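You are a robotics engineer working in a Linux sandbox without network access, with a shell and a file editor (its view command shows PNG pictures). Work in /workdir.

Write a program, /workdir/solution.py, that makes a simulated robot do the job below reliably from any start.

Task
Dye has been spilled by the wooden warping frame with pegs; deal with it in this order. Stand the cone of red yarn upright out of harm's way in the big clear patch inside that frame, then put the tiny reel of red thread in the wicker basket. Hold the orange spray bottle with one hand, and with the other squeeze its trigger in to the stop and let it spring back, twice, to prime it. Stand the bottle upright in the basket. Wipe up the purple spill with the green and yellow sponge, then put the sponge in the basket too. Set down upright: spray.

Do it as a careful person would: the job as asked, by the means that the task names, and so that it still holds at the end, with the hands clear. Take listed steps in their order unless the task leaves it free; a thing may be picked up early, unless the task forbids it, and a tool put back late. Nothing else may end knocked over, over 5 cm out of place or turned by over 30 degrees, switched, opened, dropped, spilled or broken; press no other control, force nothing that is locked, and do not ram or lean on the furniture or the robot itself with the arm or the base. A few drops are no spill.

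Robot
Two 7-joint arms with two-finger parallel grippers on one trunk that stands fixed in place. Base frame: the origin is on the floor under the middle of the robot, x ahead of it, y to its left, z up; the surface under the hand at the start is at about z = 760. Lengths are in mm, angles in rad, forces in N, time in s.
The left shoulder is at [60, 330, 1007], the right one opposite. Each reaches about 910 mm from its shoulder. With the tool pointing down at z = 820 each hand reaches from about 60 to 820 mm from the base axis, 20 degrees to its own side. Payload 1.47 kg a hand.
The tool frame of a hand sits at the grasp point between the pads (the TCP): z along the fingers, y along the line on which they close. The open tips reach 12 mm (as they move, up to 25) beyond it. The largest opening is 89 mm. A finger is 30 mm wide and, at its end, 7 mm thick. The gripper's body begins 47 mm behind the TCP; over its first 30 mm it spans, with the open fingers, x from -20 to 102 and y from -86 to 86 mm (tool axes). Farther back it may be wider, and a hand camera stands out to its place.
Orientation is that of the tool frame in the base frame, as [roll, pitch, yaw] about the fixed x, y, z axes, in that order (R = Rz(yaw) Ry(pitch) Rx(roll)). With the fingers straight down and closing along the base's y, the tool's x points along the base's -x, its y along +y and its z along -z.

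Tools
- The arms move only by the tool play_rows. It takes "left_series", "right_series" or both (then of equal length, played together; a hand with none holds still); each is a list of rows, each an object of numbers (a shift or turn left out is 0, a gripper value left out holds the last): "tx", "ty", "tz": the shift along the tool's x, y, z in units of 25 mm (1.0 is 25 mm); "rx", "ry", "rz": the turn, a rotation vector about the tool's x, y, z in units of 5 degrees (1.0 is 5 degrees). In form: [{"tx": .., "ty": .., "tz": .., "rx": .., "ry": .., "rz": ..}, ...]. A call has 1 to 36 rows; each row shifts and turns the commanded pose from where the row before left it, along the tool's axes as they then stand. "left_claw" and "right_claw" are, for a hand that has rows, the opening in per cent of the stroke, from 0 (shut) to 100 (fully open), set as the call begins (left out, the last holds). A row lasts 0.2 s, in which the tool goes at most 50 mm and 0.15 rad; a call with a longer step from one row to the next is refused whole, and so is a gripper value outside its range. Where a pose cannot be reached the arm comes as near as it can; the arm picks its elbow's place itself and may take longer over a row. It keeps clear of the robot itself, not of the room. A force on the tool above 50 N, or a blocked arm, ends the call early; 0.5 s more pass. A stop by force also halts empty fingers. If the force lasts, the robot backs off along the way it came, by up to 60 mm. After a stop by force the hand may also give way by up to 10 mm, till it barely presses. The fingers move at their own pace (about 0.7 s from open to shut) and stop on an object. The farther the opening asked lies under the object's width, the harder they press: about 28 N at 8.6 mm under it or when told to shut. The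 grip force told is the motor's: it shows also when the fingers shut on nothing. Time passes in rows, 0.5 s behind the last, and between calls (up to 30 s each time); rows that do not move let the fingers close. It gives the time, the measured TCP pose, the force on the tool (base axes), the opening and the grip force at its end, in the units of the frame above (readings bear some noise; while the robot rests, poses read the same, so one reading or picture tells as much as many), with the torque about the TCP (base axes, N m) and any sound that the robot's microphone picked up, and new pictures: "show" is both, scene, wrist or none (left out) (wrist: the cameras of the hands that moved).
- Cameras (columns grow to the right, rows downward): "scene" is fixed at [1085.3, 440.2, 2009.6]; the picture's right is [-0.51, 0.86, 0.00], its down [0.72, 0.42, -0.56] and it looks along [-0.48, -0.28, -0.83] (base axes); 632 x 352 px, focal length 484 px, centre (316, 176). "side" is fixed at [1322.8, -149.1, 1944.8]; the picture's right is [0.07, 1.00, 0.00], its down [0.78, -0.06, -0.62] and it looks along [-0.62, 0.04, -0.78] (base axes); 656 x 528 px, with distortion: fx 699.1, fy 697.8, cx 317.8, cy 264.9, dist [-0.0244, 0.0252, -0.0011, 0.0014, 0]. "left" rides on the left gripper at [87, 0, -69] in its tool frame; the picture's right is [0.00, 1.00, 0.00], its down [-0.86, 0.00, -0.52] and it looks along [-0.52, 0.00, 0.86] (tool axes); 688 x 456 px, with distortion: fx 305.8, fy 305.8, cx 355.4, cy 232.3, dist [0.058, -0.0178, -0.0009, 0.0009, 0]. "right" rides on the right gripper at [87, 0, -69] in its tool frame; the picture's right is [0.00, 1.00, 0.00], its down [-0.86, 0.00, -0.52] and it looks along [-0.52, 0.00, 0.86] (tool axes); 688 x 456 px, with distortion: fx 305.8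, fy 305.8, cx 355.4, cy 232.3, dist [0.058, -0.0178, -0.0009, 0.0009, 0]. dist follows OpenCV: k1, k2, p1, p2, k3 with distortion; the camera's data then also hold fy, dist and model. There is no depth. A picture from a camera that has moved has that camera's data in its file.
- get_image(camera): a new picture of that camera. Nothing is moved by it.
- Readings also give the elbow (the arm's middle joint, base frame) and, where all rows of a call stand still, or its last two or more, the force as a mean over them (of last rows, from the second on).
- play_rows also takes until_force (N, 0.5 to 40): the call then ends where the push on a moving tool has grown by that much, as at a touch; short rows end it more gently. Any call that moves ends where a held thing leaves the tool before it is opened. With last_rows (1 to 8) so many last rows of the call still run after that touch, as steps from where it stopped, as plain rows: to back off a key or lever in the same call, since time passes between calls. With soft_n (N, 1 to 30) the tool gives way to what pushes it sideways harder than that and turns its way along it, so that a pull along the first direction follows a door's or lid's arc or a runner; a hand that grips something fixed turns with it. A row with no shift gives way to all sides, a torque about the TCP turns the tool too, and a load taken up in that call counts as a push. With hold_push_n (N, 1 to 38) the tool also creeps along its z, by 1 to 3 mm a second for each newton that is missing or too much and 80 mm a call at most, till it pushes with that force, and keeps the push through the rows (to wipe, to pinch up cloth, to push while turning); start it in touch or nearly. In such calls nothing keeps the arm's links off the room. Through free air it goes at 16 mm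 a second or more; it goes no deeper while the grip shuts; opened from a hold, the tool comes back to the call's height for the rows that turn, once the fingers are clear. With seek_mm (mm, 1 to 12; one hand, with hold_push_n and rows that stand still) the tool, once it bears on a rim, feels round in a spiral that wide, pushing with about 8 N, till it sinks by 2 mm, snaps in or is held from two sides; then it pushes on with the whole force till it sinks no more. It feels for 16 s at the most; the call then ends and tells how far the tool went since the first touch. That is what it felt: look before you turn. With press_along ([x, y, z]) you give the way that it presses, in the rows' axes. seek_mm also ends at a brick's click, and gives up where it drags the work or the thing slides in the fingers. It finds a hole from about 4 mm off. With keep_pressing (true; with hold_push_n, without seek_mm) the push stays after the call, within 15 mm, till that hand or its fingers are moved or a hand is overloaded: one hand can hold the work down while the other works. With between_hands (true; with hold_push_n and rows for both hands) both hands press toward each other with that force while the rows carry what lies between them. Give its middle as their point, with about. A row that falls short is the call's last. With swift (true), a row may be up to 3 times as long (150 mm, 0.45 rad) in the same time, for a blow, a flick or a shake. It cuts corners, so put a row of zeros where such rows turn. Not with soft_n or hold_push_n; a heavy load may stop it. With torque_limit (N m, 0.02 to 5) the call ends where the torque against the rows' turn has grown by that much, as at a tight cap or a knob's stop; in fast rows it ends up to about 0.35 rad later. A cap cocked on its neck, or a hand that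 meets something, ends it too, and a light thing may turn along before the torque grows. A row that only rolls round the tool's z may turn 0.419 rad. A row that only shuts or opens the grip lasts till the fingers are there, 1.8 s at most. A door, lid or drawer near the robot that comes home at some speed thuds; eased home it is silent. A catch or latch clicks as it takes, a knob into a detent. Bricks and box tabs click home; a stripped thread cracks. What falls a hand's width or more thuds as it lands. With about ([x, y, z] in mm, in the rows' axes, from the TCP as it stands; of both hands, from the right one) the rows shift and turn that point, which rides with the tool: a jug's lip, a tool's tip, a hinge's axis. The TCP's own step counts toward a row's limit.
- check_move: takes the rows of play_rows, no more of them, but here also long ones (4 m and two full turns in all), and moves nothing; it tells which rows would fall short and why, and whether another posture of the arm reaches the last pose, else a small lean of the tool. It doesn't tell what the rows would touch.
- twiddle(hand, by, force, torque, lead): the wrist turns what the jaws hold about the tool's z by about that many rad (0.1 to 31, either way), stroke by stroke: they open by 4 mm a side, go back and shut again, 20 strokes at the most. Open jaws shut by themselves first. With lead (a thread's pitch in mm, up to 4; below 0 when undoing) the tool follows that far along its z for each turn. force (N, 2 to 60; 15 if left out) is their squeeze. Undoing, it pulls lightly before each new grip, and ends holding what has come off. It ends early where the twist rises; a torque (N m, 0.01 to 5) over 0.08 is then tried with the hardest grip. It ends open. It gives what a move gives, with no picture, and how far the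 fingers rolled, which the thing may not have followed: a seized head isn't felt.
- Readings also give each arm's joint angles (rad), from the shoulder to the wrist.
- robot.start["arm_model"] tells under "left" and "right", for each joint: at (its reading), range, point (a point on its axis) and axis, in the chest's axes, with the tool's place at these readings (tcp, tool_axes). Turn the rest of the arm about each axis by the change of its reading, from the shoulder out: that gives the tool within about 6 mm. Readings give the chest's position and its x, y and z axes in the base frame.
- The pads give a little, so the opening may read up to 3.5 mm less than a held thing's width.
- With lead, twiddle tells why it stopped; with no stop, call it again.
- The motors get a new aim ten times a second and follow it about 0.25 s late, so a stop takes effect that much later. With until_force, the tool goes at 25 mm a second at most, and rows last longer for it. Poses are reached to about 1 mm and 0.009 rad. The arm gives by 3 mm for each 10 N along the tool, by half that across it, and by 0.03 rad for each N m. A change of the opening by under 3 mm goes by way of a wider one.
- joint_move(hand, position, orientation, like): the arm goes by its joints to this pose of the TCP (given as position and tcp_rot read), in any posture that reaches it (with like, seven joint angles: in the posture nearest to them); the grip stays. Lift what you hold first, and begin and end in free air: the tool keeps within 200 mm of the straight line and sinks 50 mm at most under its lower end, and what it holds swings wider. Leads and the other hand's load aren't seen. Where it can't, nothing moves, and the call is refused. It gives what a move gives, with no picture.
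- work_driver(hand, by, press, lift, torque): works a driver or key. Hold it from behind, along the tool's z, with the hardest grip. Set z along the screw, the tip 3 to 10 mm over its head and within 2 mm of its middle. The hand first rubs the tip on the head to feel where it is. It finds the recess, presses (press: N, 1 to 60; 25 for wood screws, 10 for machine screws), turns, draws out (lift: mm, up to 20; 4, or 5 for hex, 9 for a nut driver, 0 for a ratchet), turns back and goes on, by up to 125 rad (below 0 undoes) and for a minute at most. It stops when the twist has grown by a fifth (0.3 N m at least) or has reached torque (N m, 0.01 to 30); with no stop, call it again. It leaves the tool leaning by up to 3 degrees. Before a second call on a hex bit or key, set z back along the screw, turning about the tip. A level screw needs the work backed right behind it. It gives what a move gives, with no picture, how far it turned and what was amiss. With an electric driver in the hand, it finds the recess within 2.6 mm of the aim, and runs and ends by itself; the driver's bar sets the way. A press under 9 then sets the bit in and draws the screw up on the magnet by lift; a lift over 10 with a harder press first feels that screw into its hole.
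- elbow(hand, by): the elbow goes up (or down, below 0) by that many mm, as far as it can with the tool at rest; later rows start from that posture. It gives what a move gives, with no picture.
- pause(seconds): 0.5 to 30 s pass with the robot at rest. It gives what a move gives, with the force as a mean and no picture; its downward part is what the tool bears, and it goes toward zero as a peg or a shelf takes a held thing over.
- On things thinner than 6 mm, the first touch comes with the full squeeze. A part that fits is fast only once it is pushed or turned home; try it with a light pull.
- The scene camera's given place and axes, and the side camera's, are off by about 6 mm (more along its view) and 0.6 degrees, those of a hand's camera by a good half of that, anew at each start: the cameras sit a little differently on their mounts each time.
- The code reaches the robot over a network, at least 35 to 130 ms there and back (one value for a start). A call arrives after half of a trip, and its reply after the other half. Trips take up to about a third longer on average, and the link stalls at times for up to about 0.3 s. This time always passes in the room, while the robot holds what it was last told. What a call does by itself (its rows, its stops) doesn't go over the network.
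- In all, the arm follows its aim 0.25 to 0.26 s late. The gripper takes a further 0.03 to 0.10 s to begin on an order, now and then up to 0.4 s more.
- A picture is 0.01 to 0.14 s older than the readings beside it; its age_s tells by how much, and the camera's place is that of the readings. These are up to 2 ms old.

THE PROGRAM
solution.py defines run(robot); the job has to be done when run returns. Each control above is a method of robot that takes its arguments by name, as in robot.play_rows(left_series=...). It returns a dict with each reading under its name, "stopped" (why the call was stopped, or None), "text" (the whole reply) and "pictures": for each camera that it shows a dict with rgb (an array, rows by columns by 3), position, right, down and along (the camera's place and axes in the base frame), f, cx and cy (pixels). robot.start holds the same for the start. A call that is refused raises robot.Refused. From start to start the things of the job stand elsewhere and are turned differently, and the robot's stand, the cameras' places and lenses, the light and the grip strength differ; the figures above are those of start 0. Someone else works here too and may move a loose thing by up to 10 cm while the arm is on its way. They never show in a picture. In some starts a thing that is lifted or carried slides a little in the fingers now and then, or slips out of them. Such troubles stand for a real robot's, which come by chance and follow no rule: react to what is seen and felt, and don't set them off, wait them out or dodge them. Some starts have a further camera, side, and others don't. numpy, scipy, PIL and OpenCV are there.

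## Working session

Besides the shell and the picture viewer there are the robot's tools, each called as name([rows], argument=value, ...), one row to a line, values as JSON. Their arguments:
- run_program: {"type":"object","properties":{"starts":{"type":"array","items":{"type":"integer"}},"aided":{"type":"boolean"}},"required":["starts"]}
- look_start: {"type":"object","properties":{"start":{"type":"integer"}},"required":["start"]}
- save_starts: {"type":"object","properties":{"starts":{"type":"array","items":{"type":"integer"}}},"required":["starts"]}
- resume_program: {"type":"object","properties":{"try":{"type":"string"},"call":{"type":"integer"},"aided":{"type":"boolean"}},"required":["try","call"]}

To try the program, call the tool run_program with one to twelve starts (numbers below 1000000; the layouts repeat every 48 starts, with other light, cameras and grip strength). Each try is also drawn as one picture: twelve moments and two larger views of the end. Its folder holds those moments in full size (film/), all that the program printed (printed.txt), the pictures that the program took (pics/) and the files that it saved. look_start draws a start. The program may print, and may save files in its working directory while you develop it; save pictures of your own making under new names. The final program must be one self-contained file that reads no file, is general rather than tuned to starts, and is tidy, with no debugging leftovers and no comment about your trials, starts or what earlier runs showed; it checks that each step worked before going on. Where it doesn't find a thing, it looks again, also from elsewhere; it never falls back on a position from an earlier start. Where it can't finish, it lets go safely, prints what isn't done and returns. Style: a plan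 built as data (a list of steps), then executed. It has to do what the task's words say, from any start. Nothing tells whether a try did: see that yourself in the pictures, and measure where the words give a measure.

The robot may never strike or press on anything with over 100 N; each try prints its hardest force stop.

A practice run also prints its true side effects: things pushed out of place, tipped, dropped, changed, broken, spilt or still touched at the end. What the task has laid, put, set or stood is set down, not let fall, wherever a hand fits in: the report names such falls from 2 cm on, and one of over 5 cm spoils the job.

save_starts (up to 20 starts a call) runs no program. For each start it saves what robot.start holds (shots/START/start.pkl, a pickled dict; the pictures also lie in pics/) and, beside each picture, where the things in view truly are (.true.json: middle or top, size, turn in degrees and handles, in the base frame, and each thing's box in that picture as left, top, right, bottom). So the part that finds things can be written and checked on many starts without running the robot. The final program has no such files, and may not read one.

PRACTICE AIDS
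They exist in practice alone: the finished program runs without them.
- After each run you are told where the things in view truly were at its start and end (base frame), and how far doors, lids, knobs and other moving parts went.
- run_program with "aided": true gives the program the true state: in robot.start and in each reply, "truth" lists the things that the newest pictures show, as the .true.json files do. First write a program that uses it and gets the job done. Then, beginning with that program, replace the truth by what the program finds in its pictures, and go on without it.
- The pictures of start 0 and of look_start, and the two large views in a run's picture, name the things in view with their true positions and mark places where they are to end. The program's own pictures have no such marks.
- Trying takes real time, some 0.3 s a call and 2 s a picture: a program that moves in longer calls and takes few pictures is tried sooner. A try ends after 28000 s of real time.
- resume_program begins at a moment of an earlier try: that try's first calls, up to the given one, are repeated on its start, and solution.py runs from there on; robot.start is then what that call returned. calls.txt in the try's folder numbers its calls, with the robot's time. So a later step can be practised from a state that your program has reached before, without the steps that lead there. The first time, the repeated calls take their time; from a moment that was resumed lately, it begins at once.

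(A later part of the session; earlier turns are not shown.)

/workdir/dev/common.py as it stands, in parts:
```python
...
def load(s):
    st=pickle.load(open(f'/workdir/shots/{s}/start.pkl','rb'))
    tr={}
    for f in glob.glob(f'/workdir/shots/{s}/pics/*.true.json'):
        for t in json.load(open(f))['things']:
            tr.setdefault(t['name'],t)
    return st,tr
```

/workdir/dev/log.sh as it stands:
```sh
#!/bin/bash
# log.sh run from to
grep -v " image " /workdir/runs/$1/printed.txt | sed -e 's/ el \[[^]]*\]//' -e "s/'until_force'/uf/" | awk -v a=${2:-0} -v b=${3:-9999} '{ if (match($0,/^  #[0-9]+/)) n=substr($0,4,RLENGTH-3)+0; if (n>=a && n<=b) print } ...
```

run_program(starts=[5,1,2,7], aided=true)

```text
start 5: the program ran to its end; ended at 167 s after 102 calls; force stops 0; side effects: stain spray is still touched; sponge was laid on the spill, not wiped over it; picture: runs/013_start5/film.png
truly, at the start (base frame, mm): small yarn cone middle [464.0, 99.0, 847.0], turned 164.0 degrees; space inside the warping board top [700.0, 120.0, 760.0], turned -90.0 degrees; thread spool middle [446.0, -178.0, 781.0], turned -61.0 degrees; wicker basket middle [350.0, 308.0, 805.0], turned 165.0 degrees; stain remover spray middle [259.0, -203.0, 782.0], turned -38.0 degrees; stain remover spray trigger middle [194.0, -238.0, 775.0], turned to -0.0 degrees (shut 0.0, open 20.0); basket top [350.0, 308.0, 768.0], turned 165.0 degrees; sponge middle [288.0, 58.0, 776.0]; taut yarn hank middle [576.0, 0.0, 813.0], turned -90.0 degrees
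truly, at the end (base frame, mm): small yarn cone middle [697.0, 101.0, 847.0], turned 178.0 degrees; space inside the warping board top [700.0, 120.0, 760.0], turned -90.0 degrees; thread spool middle [374.0, 257.0, 789.0], turned -62.0 degrees; wicker basket middle [350.0, 308.0, 805.0], turned 165.0 degrees; stain remover spray middle [366.0, -170.0, 869.0], turned 42.0 degrees; stain remover spray trigger middle [363.0, -217.0, 927.0], turned to -0.0 degrees (shut 0.0, open 20.0); basket top [350.0, 308.0, 768.0], turned 165.0 degrees; sponge middle [288.0, 58.0, 776.0]; taut yarn hank middle [576.0, 0.0, 813.0], turned -90.0 degrees; yarn cone middle [786.0, -121.0, 847.0], turned -90.0 degrees; yarn snippet middle [687.0, 105.0, 762.0]
truly, parts that move: stain remover spray trigger turns from 0 (shut) to 20 (open) degrees: -0 at the start, -0 to -0 on the way, -0 at the end; yarn scale tare button slides from 0 (shut) to 2 (open) mm: -0 at the start, -0 to -0 on the way, -0 at the end
3 t=162 r 2r {'right_claw': 99.7} at [350, -509, 1100] tilt 0 w 88.7 g 0 F [0.5, -0.7, 0.4] el [-20, -309, 1292] [fingers <recover <carry_out]  
  #94 t=163 r 1r  at [350, -509, 1100] tilt 0 w 88.7 g 0 F [0.2, 0.4, 0.3] el [-20, -309, 1292] [move <back_off <recover]  
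  #95 image scene [view <look <_dlook <survey]
  #96 image left [view <look <_dlook <survey]
  #97 image right [view <look <_dlook <survey]
     look ('scene', 'left', 'right') 0.5s: cone[698, 99, 847] e[1, -2, 0]; bottle*[362, -169, 871] sl33 e[-4, 1, 2] Tsl29; basket[348, 303, 804] e[-2, -5, 0] a0; sponge[286, 52, 776] e[-2, -6, 0] a1; reel[372, 253, 790] e[-2, -4, 0]  (refit 31643->34735 q0.84->0.90 d[0, 0, 1] a4)
prime the spray bottle: there is no room to set the spray bottle down
  #98 t=166 r 2r {'right_claw': 99.7} at [350, -509, 1100] tilt 0 w 88.7 g 0 F [-0.5, -0.2, -0.1] el [-20, -309, 1292] [fingers <recover <carry_out]  
  #99 t=167 r 1r  at [350, -509, 1100] tilt 0 w 88.7 g 0 F [0.4, -0.2, -0.4] el [-20, -309, 1292] [move <back_off <recover]  
  #100 image scene [view <look <_dlook <survey]
  #101 image left [view <look <_dlook <survey]
  #102 image right [view <look <_dlook <survey]
     look ('scene', 'left', 'right') 0.6s: cone[698, 99, 847] e[1, -2, 0]; bottle*[362, -169, 871] sl33 e[-4, 1, 2] Tsl29; basket[348, 303, 804] e[-2, -5, 0] a0; sponge[286, 52, 776] e[-2, -6, 0] a1; reel[372, 253, 790] e[-2, -4, 0]  (refit 31721->34897 q0.84->0.90 d[0, 0, 1] a4)
prime the spray bottle: there is no room to set the spray bottle down
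   FAILED cpu 10s dye 5668 patch [706, 97, 760]
Not done: prime the spray bottle; stand the spray bottle in the basket; wipe up the spill; put the sponge in the basket
.
.
.
.
.
.
.
.
.
.
.
.
.
.
.
.
.
.
.
.
.
.
.
.
.
.
.
.
.
.
.
.
.
.
.
.
.
.
.
.
.
.
.
.
.
.
.
.
.
.
.
.
.
.
.
.
.
.
.
.
.
.
.
.
.
.
.
.
.
.
.
.
.
.
.
.
.
.
.
.
.
.
.
.
.
.
.
.
.
.
.
.
.
.
.
.
.
.
.
.
.
.
.
.
.
.
.
.
.
.
.
.
.
.
.
.
.
.
.
.
.
.
.
.
.
.
.
.
.
.
.
.
.
.
.
.
.
.
.
.
.
.
.
.
.
.
.
.
.
.
.
.
.
.
.
.
.
.
.
.
.
.
.
.
.
.
.
.
.
.
.
.
.
.
.
.
.
.
.
.
.
.
.
.
.
.
.
.
.
.
.
.
.
.
.
.
.
.
.
.
.
.
.
.
.
.
.
.
.
.
.
.
.
.
.
.
.
.
.
.
.
.
.
.
.
.
.
.
.
.
.
.
.
.
.
.
.
.
.
.
.
.
.
.
.
.
.
.
.
.
.
.
.
.
.
.
.
.
.
.
.
.
.
.
.
.
.
.
.
.
.
.
.
.
.
.
.
.
.
.
.
.
.
.
.
.
.
.
.
.
.
.
.
.
.
.
.
.
.
.
.
.
.
.
.
.
.
.
.
.
.
.
.
.
.
.
.
.
.
.
.
.
.
.
.
.
.
.
.
.
.
.
.
.
.
.
.
.
.
.
.
.
.
.
.
.
.
.
.
.
.
.
.
.
.
.
.
.
.
.
.
.
.
.
.
.
.
.
.
.
.
.
.
.
.
.
.
.
.
.
.
.
.
.
.
.
.
.
.
.
.
.
.
.
.
.
.
.
.
.

start 1: the program ran to its end; ended at 386 s after 223 calls; force stops 0; side effects: none; picture: runs/013_start1/film.png
truly, at the start (base frame, mm): small yarn cone middle [412.0, -28.0, 847.0], turned 103.0 degrees; space inside the warping board top [800.0, 120.0, 760.0], turned -90.0 degrees; thread spool middle [506.0, -148.0, 781.0], turned -147.0 degrees; wicker basket middle [436.0, 306.0, 805.0], turned 69.0 degrees; stain remover spray middle [397.0, -426.0, 872.0], turned -28.0 degrees; stain remover spray trigger middle [370.0, -412.0, 940.0], turned to -0.0 degrees (shut 0.0, open 20.0); basket top [436.0, 306.0, 768.0], turned 69.0 degrees; sponge middle [444.0, 130.0, 776.0]
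truly, at the end (base frame, mm): small yarn cone middle [796.0, 77.0, 847.0], turned 161.0 degrees; space inside the warping board top [800.0, 120.0, 760.0], turned -90.0 degrees; thread spool middle [453.0, 258.0, 789.0], turned -167.0 degrees; wicker basket middle [433.0, 307.0, 805.0], turned 69.0 degrees; stain remover spray middle [382.0, 295.0, 880.0], turned -65.0 degrees; stain remover spray trigger middle [369.0, 323.0, 948.0], turned to -0.0 degrees (shut 0.0, open 20.0); basket top [433.0, 307.0, 768.0], turned 69.0 degrees; sponge middle [460.0, 319.0, 784.0]
truly, parts that move: stain remover spray trigger turns from 0 (shut) to 20 (open) degrees: -0 at the start, -0 to 20 on the way, -0 at the end
1 t=358 l 3r  at [458, -3, 816] tilt 0 w 37.1 g 6 F [-0.1, 0.2, -1.0] el [34, 36, 1059] [move <take_for <fetch]  
  #213 t=364 l 25r  at [471, 323, 1065] tilt 0 w 37.1 g 6 F [-0.2, 0.2, -0.5] el [145, 95, 1169] [move <travel <set_down]  
  #214 image left [view <look <_dlook <set_down]
     look ('left',) 0.2s: basket[431, 305, 804] e[-2, -2, 0] a0; sponge*[458, 317, 1029] sl4 e[1, 0, -2]; reel[450, 255, 790] e[-3, -3, 0] HOLD CHANGED (refit 10384->14883 q0.73->0.87 d[0, 0, -11] a4)
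  #216 t=366 l 4r  at [474, 323, 1074] tilt 4 w 37.1 g 6 F [0.1, 0.2, 0.5] el [159, 110, 1180] [move <travel <set_down]  
  #217 t=374 l 36r {'until_force': 4.0} at [474, 323, 897] tilt 4 w 37.1 g 6 F [-0.2, -0.1, -0.5] el [152, 70, 1118] [move <lower <set_down]  
  #218 t=376 l 10r {'until_force': 4.0} at [474, 323, 849] tilt 4 w 37.1 g 6 F [0.8, 0.3, 0.2] el [156, 63, 1103] [move <lower <set_down]  
  #219 t=378 l 8r {'until_force': 3.0} at [474, 324, 834] tilt 4 w 37.1 g 5 F [-0.1, 0.6, 0.7] el [157, 60, 1094] [move <lower <set_down]  
  #220 t=380 l 2r {'left_claw': 74.2} at [474, 324, 834] tilt 4 w 66.0 g 0 F [-0.3, 0.5, 0.2] el [157, 61, 1095] [fingers <let_go <lower]  
  #221 t=383 l 14r  at [473, 323, 1031] tilt 4 w 66.0 g 0 F [0.0, -0.2, -0.1] el [153, 97, 1163] [move <back_off <lower]  
  #222 image left [view <look <_dlook <lower]
     look ('left',) 0.2s: bottle[384, 295, 880] e[2, 0, 0] a1; basket[430, 304, 804] e[-3, -3, 0] a-0; sponge[457, 314, 784] e[-3, -5, 0] a0; reel[450, 255, 790] e[-3, -3, 0]  
   done cpu 12s dye 0 patch [798, 76, 760]
The job is done.
  #223 t=386 l 12r  at [349, 508, 1102] tilt 0 w 66.0 g 0 F [0.5, 0.2, -1.0] el [224, 146, 1174] [move <travel <park]  
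.
.
.
.
.
.
.
.
.
.
.
.
.
.
.
.
.
.
.
.
.
.
.
.
.
.
.
.
.
.
.
.
.
.
.
.
.
.
.
.
.
.
.
.
.
.
.
.
.
.
.
.
.
.
.
.
.
.
.
.
.
.
.
.
.
.
.
.
.
.
.
.
.
.
.
.
.
.
.
.
.
.
.
.
.
.
.
.
.
.
.
.
.
.
.
.
.
.
.
.
.
.
.
.
.
.
.
.
.
.
.
.
.
.
.
.
.
.
.
.
.
.
.
.
.
.
.
.
.
.
.
.
.
.
.
.
.
.
.
.
.
.
.
.
.
.
.
.
.
.
.
.
.
.
.
.
.
.
.
.
.
.
.
.
.
.
.
.
.
.
.
.
.
.
.
.
.
.
.
.
.
.
.
.
.
.
.
.
.
.
.
.
.
.
.
.
.
.
.
.
.
.
.
.
.
.
.
.
.
.
.
.
.
.
.
.
.
.
.
.
.
.
.
.
.
.
.
.
.
.
.
.
.
.
.
.
.
.
.
.
.
.
.
.
.
.
.
.
.
.
.
.
.
.
.
.
.
.
.
.
.
.
.
.
.
.
.
.
.
.
.
.
.
.
.
.
.
.
.
.
.
.
.
.
.
.
.
.
.
.
.
.
.
.
.
.
.
.
.
.
.
.
.
.
.
.
.
.
.
.
.
.
.
.
.
.
.
.
.
.
.
.
.
.
.
.
.
.
.
.
.
.
.
.
.
.
.
.
.
.
.
.
.
.
.
.
.
.
.
.
.
.
.
.
.
.
.
.
.
.
.
.
.
.
.
.
.
.
.
.
.
.
.
.
.
.
.
.
.
.
.
.
.
.
.
.
.
.
.
.
.
.
.
.
.
.
.
.
.
.

start 2: the program ran to its end; ended at 445 s after 275 calls; force stops 0; side effects: none; picture: runs/013_start2/film.png
truly, at the start (base frame, mm): small yarn cone middle [481.0, 14.0, 847.0], turned 162.0 degrees; space inside the warping board top [800.0, 70.0, 760.0], turned -90.0 degrees; thread spool middle [561.0, -248.0, 781.0], turned -158.0 degrees; wicker basket middle [410.0, 232.0, 805.0], turned -100.0 degrees; stain remover spray middle [494.0, -426.0, 872.0], turned -10.0 degrees; stain remover spray trigger middle [463.0, -420.0, 940.0], turned to -0.0 degrees (shut 0.0, open 20.0); basket top [410.0, 232.0, 768.0], turned -100.0 degrees; sponge middle [381.0, -44.0, 776.0]
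truly, at the end (base frame, mm): small yarn cone middle [814.0, 59.0, 847.0], turned 177.0 degrees; space inside the warping board top [800.0, 70.0, 760.0], turned -90.0 degrees; thread spool middle [456.0, 266.0, 789.0], turned -137.0 degrees; wicker basket middle [410.0, 234.0, 805.0], turned -100.0 degrees; stain remover spray middle [382.0, 272.0, 880.0], turned 33.0 degrees; stain remover spray trigger middle [356.0, 255.0, 948.0], turned to -0.0 degrees (shut 0.0, open 20.0); basket top [410.0, 234.0, 768.0], turned -100.0 degrees; sponge middle [422.0, 211.0, 786.0]
truly, parts that move: stain remover spray trigger turns from 0 (shut) to 20 (open) degrees: -0 at the start, -0 to 20 on the way, -0 at the end
23075->32659 q0.79->0.95 d[2, -3, -6] a0)
  #265 t=421 l 5r  at [416, 213, 1024] tilt 10 w 38.2 g 5 F [0.5, 0.0, -0.2] el [32, 297, 1304] [move <travel <set_down]  
  #266 image left [view <look <_dlook <set_down]
     look ('left',) 0.4s: basket[413, 225, 804] e[3, -9, 0] a-0; sponge*[425, 201, 994] e[5, -6, 3] a1  (refit 32980->33186 q0.95->0.93 d[1, -1, 1] a2)
  #268 t=424 l 4r  at [417, 213, 1024] tilt 10 w 38.2 g 6 F [0.3, -0.5, -0.5] el [32, 297, 1304] [move <travel <set_down]  
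  #269 t=431 l 36r {'until_force': 4.0} at [417, 214, 848] tilt 10 w 38.2 g 5 F [0.5, 0.6, -0.6] el [97, 310, 1298] [move <lower <set_down]  
  #270 t=433 l 4r {'until_force': 4.0} at [417, 214, 829] tilt 10 w 38.2 g 5 F [-0.9, 0.1, -1.1] el [114, 313, 1298] [move <lower <set_down]  
  #271 t=435 l 15r {'until_force': 3.0} at [417, 214, 818] tilt 10 w 38.3 g 6 F [-0.5, 0.3, 2.6] el [125, 314, 1294] [move <lower <set_down] STOP stopped in row 9 (left hand): the force on the tool changed by as much as was asked; the commanded pose now li 
  #272 t=436 l 2r {'left_claw': 74.2} at [416, 215, 817] tilt 10 w 66.5 g 0 F [-0.3, -0.2, 0.0] el [125, 316, 1299] [fingers <let_go <lower]  
  #273 t=440 l 15r  at [416, 215, 1028] tilt 10 w 66.5 g 0 F [0.6, 0.0, -0.6] el [32, 301, 1304] [move <back_off <lower]  
  #274 image left [view <look <_dlook <lower]
     look ('left',) 0.2s: bottle[377, 272, 880] e[-5, 0, 0] a-0; basket[412, 225, 804] e[2, -9, 0] a-0; sponge[424, 204, 784] e[2, -7, -2] a0; reel[457, 261, 790] e[1, -5, 0]  
   done cpu 6s dye 0 patch [819, 59, 760]
The job is done.
  #275 t=445 l 22r  at [350, 511, 1101] tilt 0 w 66.5 g 0 F [0.1, 0.0, 1.4] el [16, 257, 1294] [move <travel <park]  
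.
.
.
.
.
.
.
.
.
.
.
.
.
.
.
.
.
.
.
.
.
.
.
.
.
.
.
.
.
.
.
.
.
.
.
.
.
.
.
.
.
.
.
.
.
.
.
.
.
.
.
.
.
.
.
.
.
.
.
.
.
.
.
.
.
.
.
.
.
.
.
.
.
.
.
.
.
.
.
.
.
.
.
.
.
.
.
.
.
.
.
.
.
.
.
.
.
.
.
.
.
.
.
.
.
.
.
.
.
.
.
.
.
.
.
.
.
.
.
.
.
.
.
.
.
.
.
.
.
.
.
.
.
.
.
.
.
.
.
.
.
.
.
.
.
.
.
.
.
.
.
.
.
.
.
.
.
.
.
.
.
.
.
.
.
.
.
.
.
.
.
.
.
.
.
.
.
.
.
.
.
.
.
.
.
.
.
.
.
.
.
.
.
.
.
.
.
.
.
.
.
.
.
.
.
.
.
.
.
.
.
.
.
.
.
.
.
.
.
.
.
.
.
.
.
.
.
.
.
.
.
.
.
.
.
.
.
.
.
.
.
.
.
.
.
.
.
.
.
.
.
.
.
.
.
.
.
.
.
.
.
.
.
.
.
.
.
.
.
.
.
.
.
.
.
.
.
.
.
.
.
.
.
.
.
.
.
.
.
.
.
.
.
.
.
.
.
.
.
.
.
.
.
.
.
.
.
.
.
.
.
.
.
.
.
.
.
.
.
.
.
.
.
.
.
.
.
.
.
.
.
.
.
.
.
.
.
.
.
.
.
.
.
.
.
.
.
.
.
.
.
.
.
.
.
.
.
.
.
.
.
.
.
.
.
.
.
.
.
.
.
.
.
.
.
.
.
.
.
.
.
.
.
.
.
.
.
.
.
.
.
.
.
.
.
.
.
.
.
.

start 7: the program ran to its end; ended at 596 s after 331 calls; force stops 0; side effects: sponge on the floor; sponge was dropped, not set down; picture: runs/013_start7/film.png
truly, at the start (base frame, mm): small yarn cone middle [535.0, 69.0, 847.0], turned -79.0 degrees; space inside the warping board top [800.0, 70.0, 760.0], turned -90.0 degrees; thread spool middle [377.0, 99.0, 781.0], turned -113.0 degrees; wicker basket middle [460.0, 230.0, 805.0], turned -90.0 degrees; stain remover spray middle [507.0, -261.0, 872.0], turned 158.0 degrees; stain remover spray trigger middle [535.0, -273.0, 940.0], turned to -0.0 degrees (shut 0.0, open 20.0); basket top [460.0, 230.0, 768.0], turned -90.0 degrees; sponge middle [368.0, -55.0, 776.0]; taut yarn hank middle [676.0, -50.0, 813.0], turned -90.0 degrees
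truly, at the end (base frame, mm): small yarn cone middle [787.0, 37.0, 847.0], turned -64.0 degrees; space inside the warping board top [800.0, 70.0, 760.0], turned -90.0 degrees; thread spool middle [496.0, 265.0, 789.0], turned -128.0 degrees; wicker basket middle [460.0, 230.0, 805.0], turned -90.0 degrees; stain remover spray middle [428.0, 271.0, 880.0], turned -134.0 degrees; stain remover spray trigger middle [450.0, 293.0, 948.0], turned to -0.0 degrees (shut 0.0, open 20.0); basket top [460.0, 230.0, 768.0], turned -90.0 degrees; sponge middle [58.0, -808.0, 16.0]
truly, parts that move: stain remover spray trigger turns from 0 (shut) to 20 (open) degrees: -0 at the start, -0 to 20 on the way, -0 at the end
t[460, 223, 804] e[0, -7, 0] a2  
  #320 t=579 r 16r  at [348, -509, 1102] tilt 0 w 83.3 g 0 F [0.5, 0.3, -0.1] el [-24, -566, 1166] [move <travel <park]  
  #321 t=583 l 17r  at [570, 207, 1073] tilt 15 w 83.5 g 0 F [0.6, -0.1, -0.2] el [96, 319, 1303] [move <travel <look_at]  
  #322 image left [view <look <_dlook <look_at]
     look ('left',) 0.2s: bottle[435, 271, 880] e[7, 0, 0] a-2; basket[464, 232, 804] e[4, 2, 0] a0; reel[500, 265, 790] e[4, 0, 0]  
  #323 t=586 l 12r  at [261, 25, 1070] tilt 15 w 83.5 g 0 F [0.0, 0.1, 0.3] el [-82, 365, 1264] [move <travel <look_at]  
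  #324 image left [view <look <_dlook <look_at]
     look ('left',) 0.2s: bottle[435, 271, 880] e[7, 0, 0] a-2; basket[464, 232, 804] e[4, 2, 0] a0; reel[500, 265, 790] e[4, 0, 0]  
put the sponge in the basket: the sponge is not to be seen
  #325 t=588 l 2r {'left_claw': 93.8} at [262, 25, 1070] tilt 15 w 83.5 g 0 F [0.4, 0.1, -0.2] el [-82, 365, 1264] [fingers <recover <carry_out]  
  #326 t=589 l 1r  at [262, 25, 1070] tilt 15 w 83.5 g 0 F [0.0, 0.0, -0.4] el [-82, 365, 1264] [move <back_off <recover]  
  #327 t=590 r 2r {'right_claw': 93.6} at [348, -509, 1102] tilt 0 w 83.3 g 0 F [0.5, 0.1, -0.2] el [-23, -566, 1168] [fingers <recover <carry_out]  
  #328 t=591 r 1r  at [348, -509, 1102] tilt 0 w 83.3 g 0 F [0.7, -0.8, -0.6] el [-23, -566, 1168] [move <back_off <recover]  
  #329 t=596 l 22r  at [351, 512, 1103] tilt 0 w 83.5 g 0 F [-0.4, -0.2, 0.2] el [-3, 276, 1295] [move <travel <park]  
  #330 image scene [view <look <_dlook <survey]
CRASH RuntimeError('too many calls') call:1514 <view:845 <look:852 <_dlook:1532 <survey:923 <recover:1457 <carry_out:1464 <carry_out:1561 <run:1475 <run:1565
.
.
.
.
.
.
.
.
.
.
.
.
.
.
.
.
.
.
.
.
.
.
.
.
.
.
.
.
.
.
.
.
.
.
.
.
.
.
.
.
.
.
.
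.
.
.
.
.
.
.
.
.
.
.
.
.
.
.
.
.
.
.
.
.
.
.
.
.
.
.
.
.
.
.
.
.
.
.
.
.
.
.
.
.
.
.
.
.
.
.
.
.
.
.
.
.
.
.
.
.
.
.
.
.
.
.
.
.
.
.
.
.
.
.
.
.
.
.
.
.
.
.
.
.
.
.
.
.
.
.
.
.
.
.
.
.
.
.
.
.
.
.
.
.
.
.
.
.
.
.
.
.
.
.
.
.
.
.
.
.
.
.
.
.
.
.
.
.
.
.
.
.
.
.
.
.
.
.
.
.
.
.
.
.
.
.
.
.
.
.
.
.
.
.
.
.
.
.
.
.
.
.
.
.
.
.
.
.
.
.
.
.
.
.
.
.
.
.
.
.
.
.
.
.
.
.
.
.
.
.
.
.
.
.
.
.
.
.
.
.
.
.
.
.
.
.
.
.
.
.
.
.
.
.
.
.
.
.
.
.
.
.
.
.
.
.
.
.
.
.
.
.
.
.
.
.
.
.
.
.
.
.
.
.
.
.
.
.
.
.
.
.
.
.
.
.
.
.
.
.
.
.
.
.
.
.
.
.
.
.
.
.
.
.
.
.
.
.
.
.
.
.
.
.
.
.
.
.
.
.
.
.
.
.
.
.
.
.
.
.
.
.
.
.
.
.
.
.
.
.
.
.
.
.
.
.
.
.
.
.
.
.
.
.
.
.
.
.
.
.
.
.
.
.
.
.
.
.
.
.
.
.
.
.
.
.
.
.
.
.
.
.
.
.
.
.
.
.
.
.
```

```bash
cd /workdir/dev; sed -i "s/print('.\\\\n'\*400)/print('-'*2100)/" debug.py; tail -2 debug.py; ./log.sh 013_start5 45 92 230
```

```text
    import pickle; pickle.dump(_S['looks'],open('looks.pkl','wb'))
    print('-'*2100)
  #46 t=96 l 25r  at [376, 262, 887] tilt 20 w 27.6 g 26 F [0.5, 0.2, 0.8] [move <travel <set_down]  
     look ('left',) 0.4s: basket[348, 304, 804] e[-2, -4, 0] a0; sponge[285, 53, 776] e[-3, -5, 0] a-2; reel*[380, 254, 863] e[1, -1, 1]  (refit 440->535 q0.49->0.52 d[-1, 3, -6] a2)
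  #49 t=98 l 6r  at [372, 263, 890] tilt 20 w 27.6 g 26 F [0.0, 0.0, -0.2] [move <travel <set_down]  
  #50 t=102 l 13r {uf: 4.0} at [371, 263, 830] tilt 20 w 27.6 g 26 F [-0.3, -0.5, -0.1] [move <lower <set_down]  
  #51 t=104 l 15r {uf: 3.0} at [371, 264, 814] tilt 20 w 27.6 g 26 F [-0.2, 0.2, 0.6] [move <lower <set_down] STOP stopped in row 10 (left hand): the force on the tool changed by as much as was asked; the commanded pose now l 
  #52 t=106 l 2r {'left_claw': 44.9} at [370, 264, 814] tilt 20 w 40.2 g 0 F [-0.4, 0.0, 0.6] [fingers <let_go <lower]  
  #53 t=109 l 15r  at [371, 261, 1032] tilt 20 w 40.2 g 0 F [0.2, -0.6, -0.7] [move <back_off <lower]  
     look ('left',) 0.1s: basket[348, 303, 804] e[-2, -5, 0] a0; sponge[286, 52, 776] e[-2, -6, 0] a1; reel[372, 253, 790] e[-2, -4, 0]  
   done cpu 4s dye 5668 patch [706, 97, 760]
== prime the spray bottle
  #55 t=115 l 22r  at [351, 509, 1099] tilt 0 w 40.2 g 0 F [0.2, 0.1, 0.5] [move <travel <park]  
     look ('scene', 'left', 'right') 0.6s: cone[698, 99, 847] e[1, -2, 0]; bottle[257, -209, 782] sl95 e[-2, -6, 0] Tsl95; basket[348, 303, 804] e[-2, -5, 0] a0; sponge[286, 52, 776] e[-2, -6, 0] a1; reel[372, 253, 790] e[-2, -4, 
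  #59 check_move left hand would fall short: row 14 (row 14: the arm would meet the robot's body; short by 23.0 mm and 0.279 rad; another posture of the arm reaches the last pose)
  #61 t=119 l 2r {'left_claw': 50.6} at [351, 509, 1099] tilt 0 w 45.1 g 0 F [0.3, 0.0, 0.0] [fingers <take <stand_up]  
  #62 t=126 l 31r  at [232, -260, 1027] tilt 5 w 45.1 g 0 F [0.0, -0.4, -0.4] [move <travel <take]  
     look ('left',) 0.2s: bottle[255, -201, 782] sl95 e[-4, 2, 0] Tsl95  
  #64 t=128 l 1r  at [229, -252, 1028] tilt 5 w 45.1 g 0 F [0.1, 0.3, 0.2] [move <take <stand_up]  
  #65 t=135 l 36r {uf: 6.0} at [238, -238, 849] tilt 5 w 45.1 g 0 F [-0.7, -0.2, -0.1] [move <feel <take]  
  #66 t=136 l 2r {uf: 6.0} at [239, -237, 838] tilt 5 w 45.1 g 0 F [0.3, 0.4, 0.1] [move <feel <take]  
     look ('left',) 0.1s: bottle[256, -201, 782] sl95 e[-3, 2, 0] Tsl95  
  #68 t=139 l 9r {uf: 6.0} at [242, -235, 797] tilt 5 w 45.1 g 0 F [-0.1, -0.7, 1.8] [move <feel <take]  
     look ('left',) 0.1s: bottle[256, -201, 782] sl95 e[-3, 2, 0] Tsl95  
  #70 t=141 l 2r {'left_claw': 0.0} at [242, -235, 796] tilt 5 w 33.0 g 26 F [-0.9, -0.1, 0.8] [fingers <take <stand_up]  
  #71 t=147 l 36r  at [372, -167, 909] tilt 67 w 33.0 g 26 F [0.8, -0.3, -1.9] [move <stand_up <fetch]  
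  #72 t=148 l 2r  at [372, -167, 909] tilt 67 w 33.0 g 26 F [0.3, -1.1, -0.8] [move <stand_up <fetch]  
prime the spray bottle: the left arm fell short
  #73 t=149 r 2r {'right_claw': 99.7} at [350, -509, 1100] tilt 0 w 88.7 g 0 F [0.7, -0.3, 0.1] [fingers <recover <carry_out]  
  #74 t=149 r 1r  at [350, -509, 1100] tilt 0 w 88.7 g 0 F [0.2, -0.8, 0.0] [move <back_off <recover]  
     look ('scene', 'left', 'right') 0.6s: cone[698, 99, 847] e[1, -2, 0]; bottle*[362, -169, 871] sl33 e[-4, 1, 2] Tsl29; basket[348, 303, 804] e[-2, -5, 0] a0; sponge[286, 52, 776] e[-2, -6, 0] a1; reel[372, 253, 790] e[-2, -4, 
prime the spray bottle: there is no room to set the spray bottle down
  #78 t=152 r 2r {'right_claw': 99.7} at [350, -509, 1100] tilt 0 w 88.7 g 0 F [0.9, 0.4, -1.3] [fingers <recover <carry_out]  
  #79 t=153 r 1r  at [350, -509, 1100] tilt 0 w 88.7 g 0 F [-0.2, -0.8, 0.8] [move <back_off <recover]  
     look ('scene', 'left', 'right') 0.5s: cone[698, 99, 847] e[1, -2, 0]; bottle*[362, -169, 871] sl33 e[-4, 1, 2] Tsl29; basket[348, 303, 804] e[-2, -5, 0] a0; sponge[286, 52, 776] e[-2, -6, 0] a1; reel[372, 253, 790] e[-2, -4, 
prime the spray bottle: there is no room to set the spray bottle down
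  #83 t=156 r 2r {'right_claw': 99.7} at [350, -509, 1100] tilt 0 w 88.7 g 0 F [-0.5, -0.2, -0.3] [fingers <recover <carry_out]  
  #84 t=156 r 1r  at [350, -509, 1100] tilt 0 w 88.7 g 0 F [1.0, 0.1, 0.0] [move <back_off <recover]  
     look ('scene', 'left', 'right') 0.5s: cone[698, 99, 847] e[1, -2, 0]; bottle*[362, -169, 871] sl33 e[-4, 1, 2] Tsl29; basket[348, 303, 804] e[-2, -5, 0] a0; sponge[286, 52, 776] e[-2, -6, 0] a1; reel[372, 253, 790] e[-2, -4, 
prime the spray bottle: there is no room to set the spray bottle down
  #88 t=159 r 2r {'right_claw': 99.7} at [350, -509, 1100] tilt 0 w 88.7 g 0 F [0.3, -0.7, 1.5] [fingers <recover <carry_out]  
  #89 t=160 r 1r  at [350, -509, 1100] tilt 0 w 88.7 g 0 F [-0.3, -0.6, -1.0] [move <back_off <recover]  
     look ('scene', 'left', 'right') 0.5s: cone[698, 99, 847] e[1, -2, 0]; bottle*[362, -169, 871] sl33 e[-4, 1, 2] Tsl29; basket[348, 303, 804] e[-2, -5, 0] a0; sponge[286, 52, 776] e[-2, -6, 0] a1; reel[372, 253, 790] e[-2, -4, 
prime the spray bottle: there is no room to set the spray bottle down
```

View /workdir/runs/013_start5/film.png

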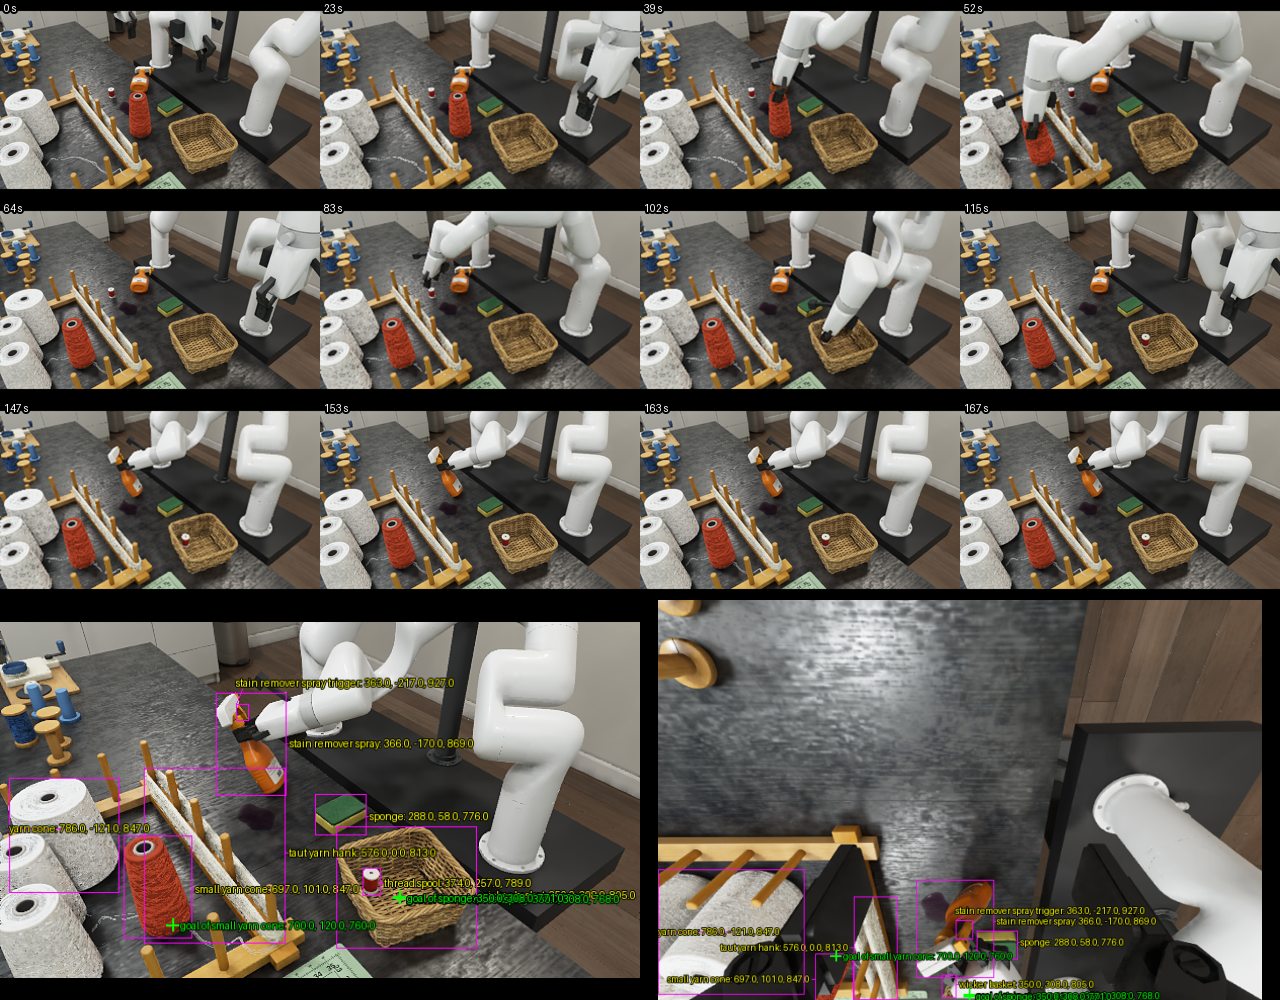

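```bash
cd /workdir; grep -n -E "^ *(59|60|70|71|72)\b" runs/013_start5/calls.txt | cut -c1-600; grep -E "#(69|70|71|72) " runs/013_start5/printed.txt | cut -c1-250; python3 - <<'E'
import pickle,numpy as np
st=pickle.load(open('/workdir/shots/5/start.pkl','rb'))
np.set_printoptions(precision=3,suppress=True)
for s in ('left','right'):
    m=st['arm_model'][s]
    print(s,{k:np.array(v).round(3).tolist() for k,v in m.items()})
print(st['chest position'],st['chest axes'])
E
```

```text
59:59 117.8 s check_move
60:60 118.0 s check_move
70:70 140.8 s play_rows
71:71 146.7 s play_rows
72:72 147.5 s play_rows
  #69 image left [view <look <_dlook <take]
  #70 t=141 l 2r {'left_claw': 0.0} at [242, -235, 796] tilt 5 w 33.0 g 26 F [-0.9, -0.1, 0.8] el [-25, 80, 1149] [fingers <take <stand_up]  
  #71 t=147 l 36r  at [372, -167, 909] tilt 67 w 33.0 g 26 F [0.8, -0.3, -1.9] el [-79, 135, 1186] [move <stand_up <fetch]  
  #72 t=148 l 2r  at [372, -167, 909] tilt 67 w 33.0 g 26 F [0.3, -1.1, -0.8] el [-79, 135, 1186] [move <stand_up <fetch]  Traceback (most recent call last):
  File "<stdin>", line 6, in <module>
numpy._core._exceptions._UFuncOutputCastingError: Cannot cast ufunc 'multiply' output from dtype('float64') to dtype('bool') with casting rule 'same_kind'
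```

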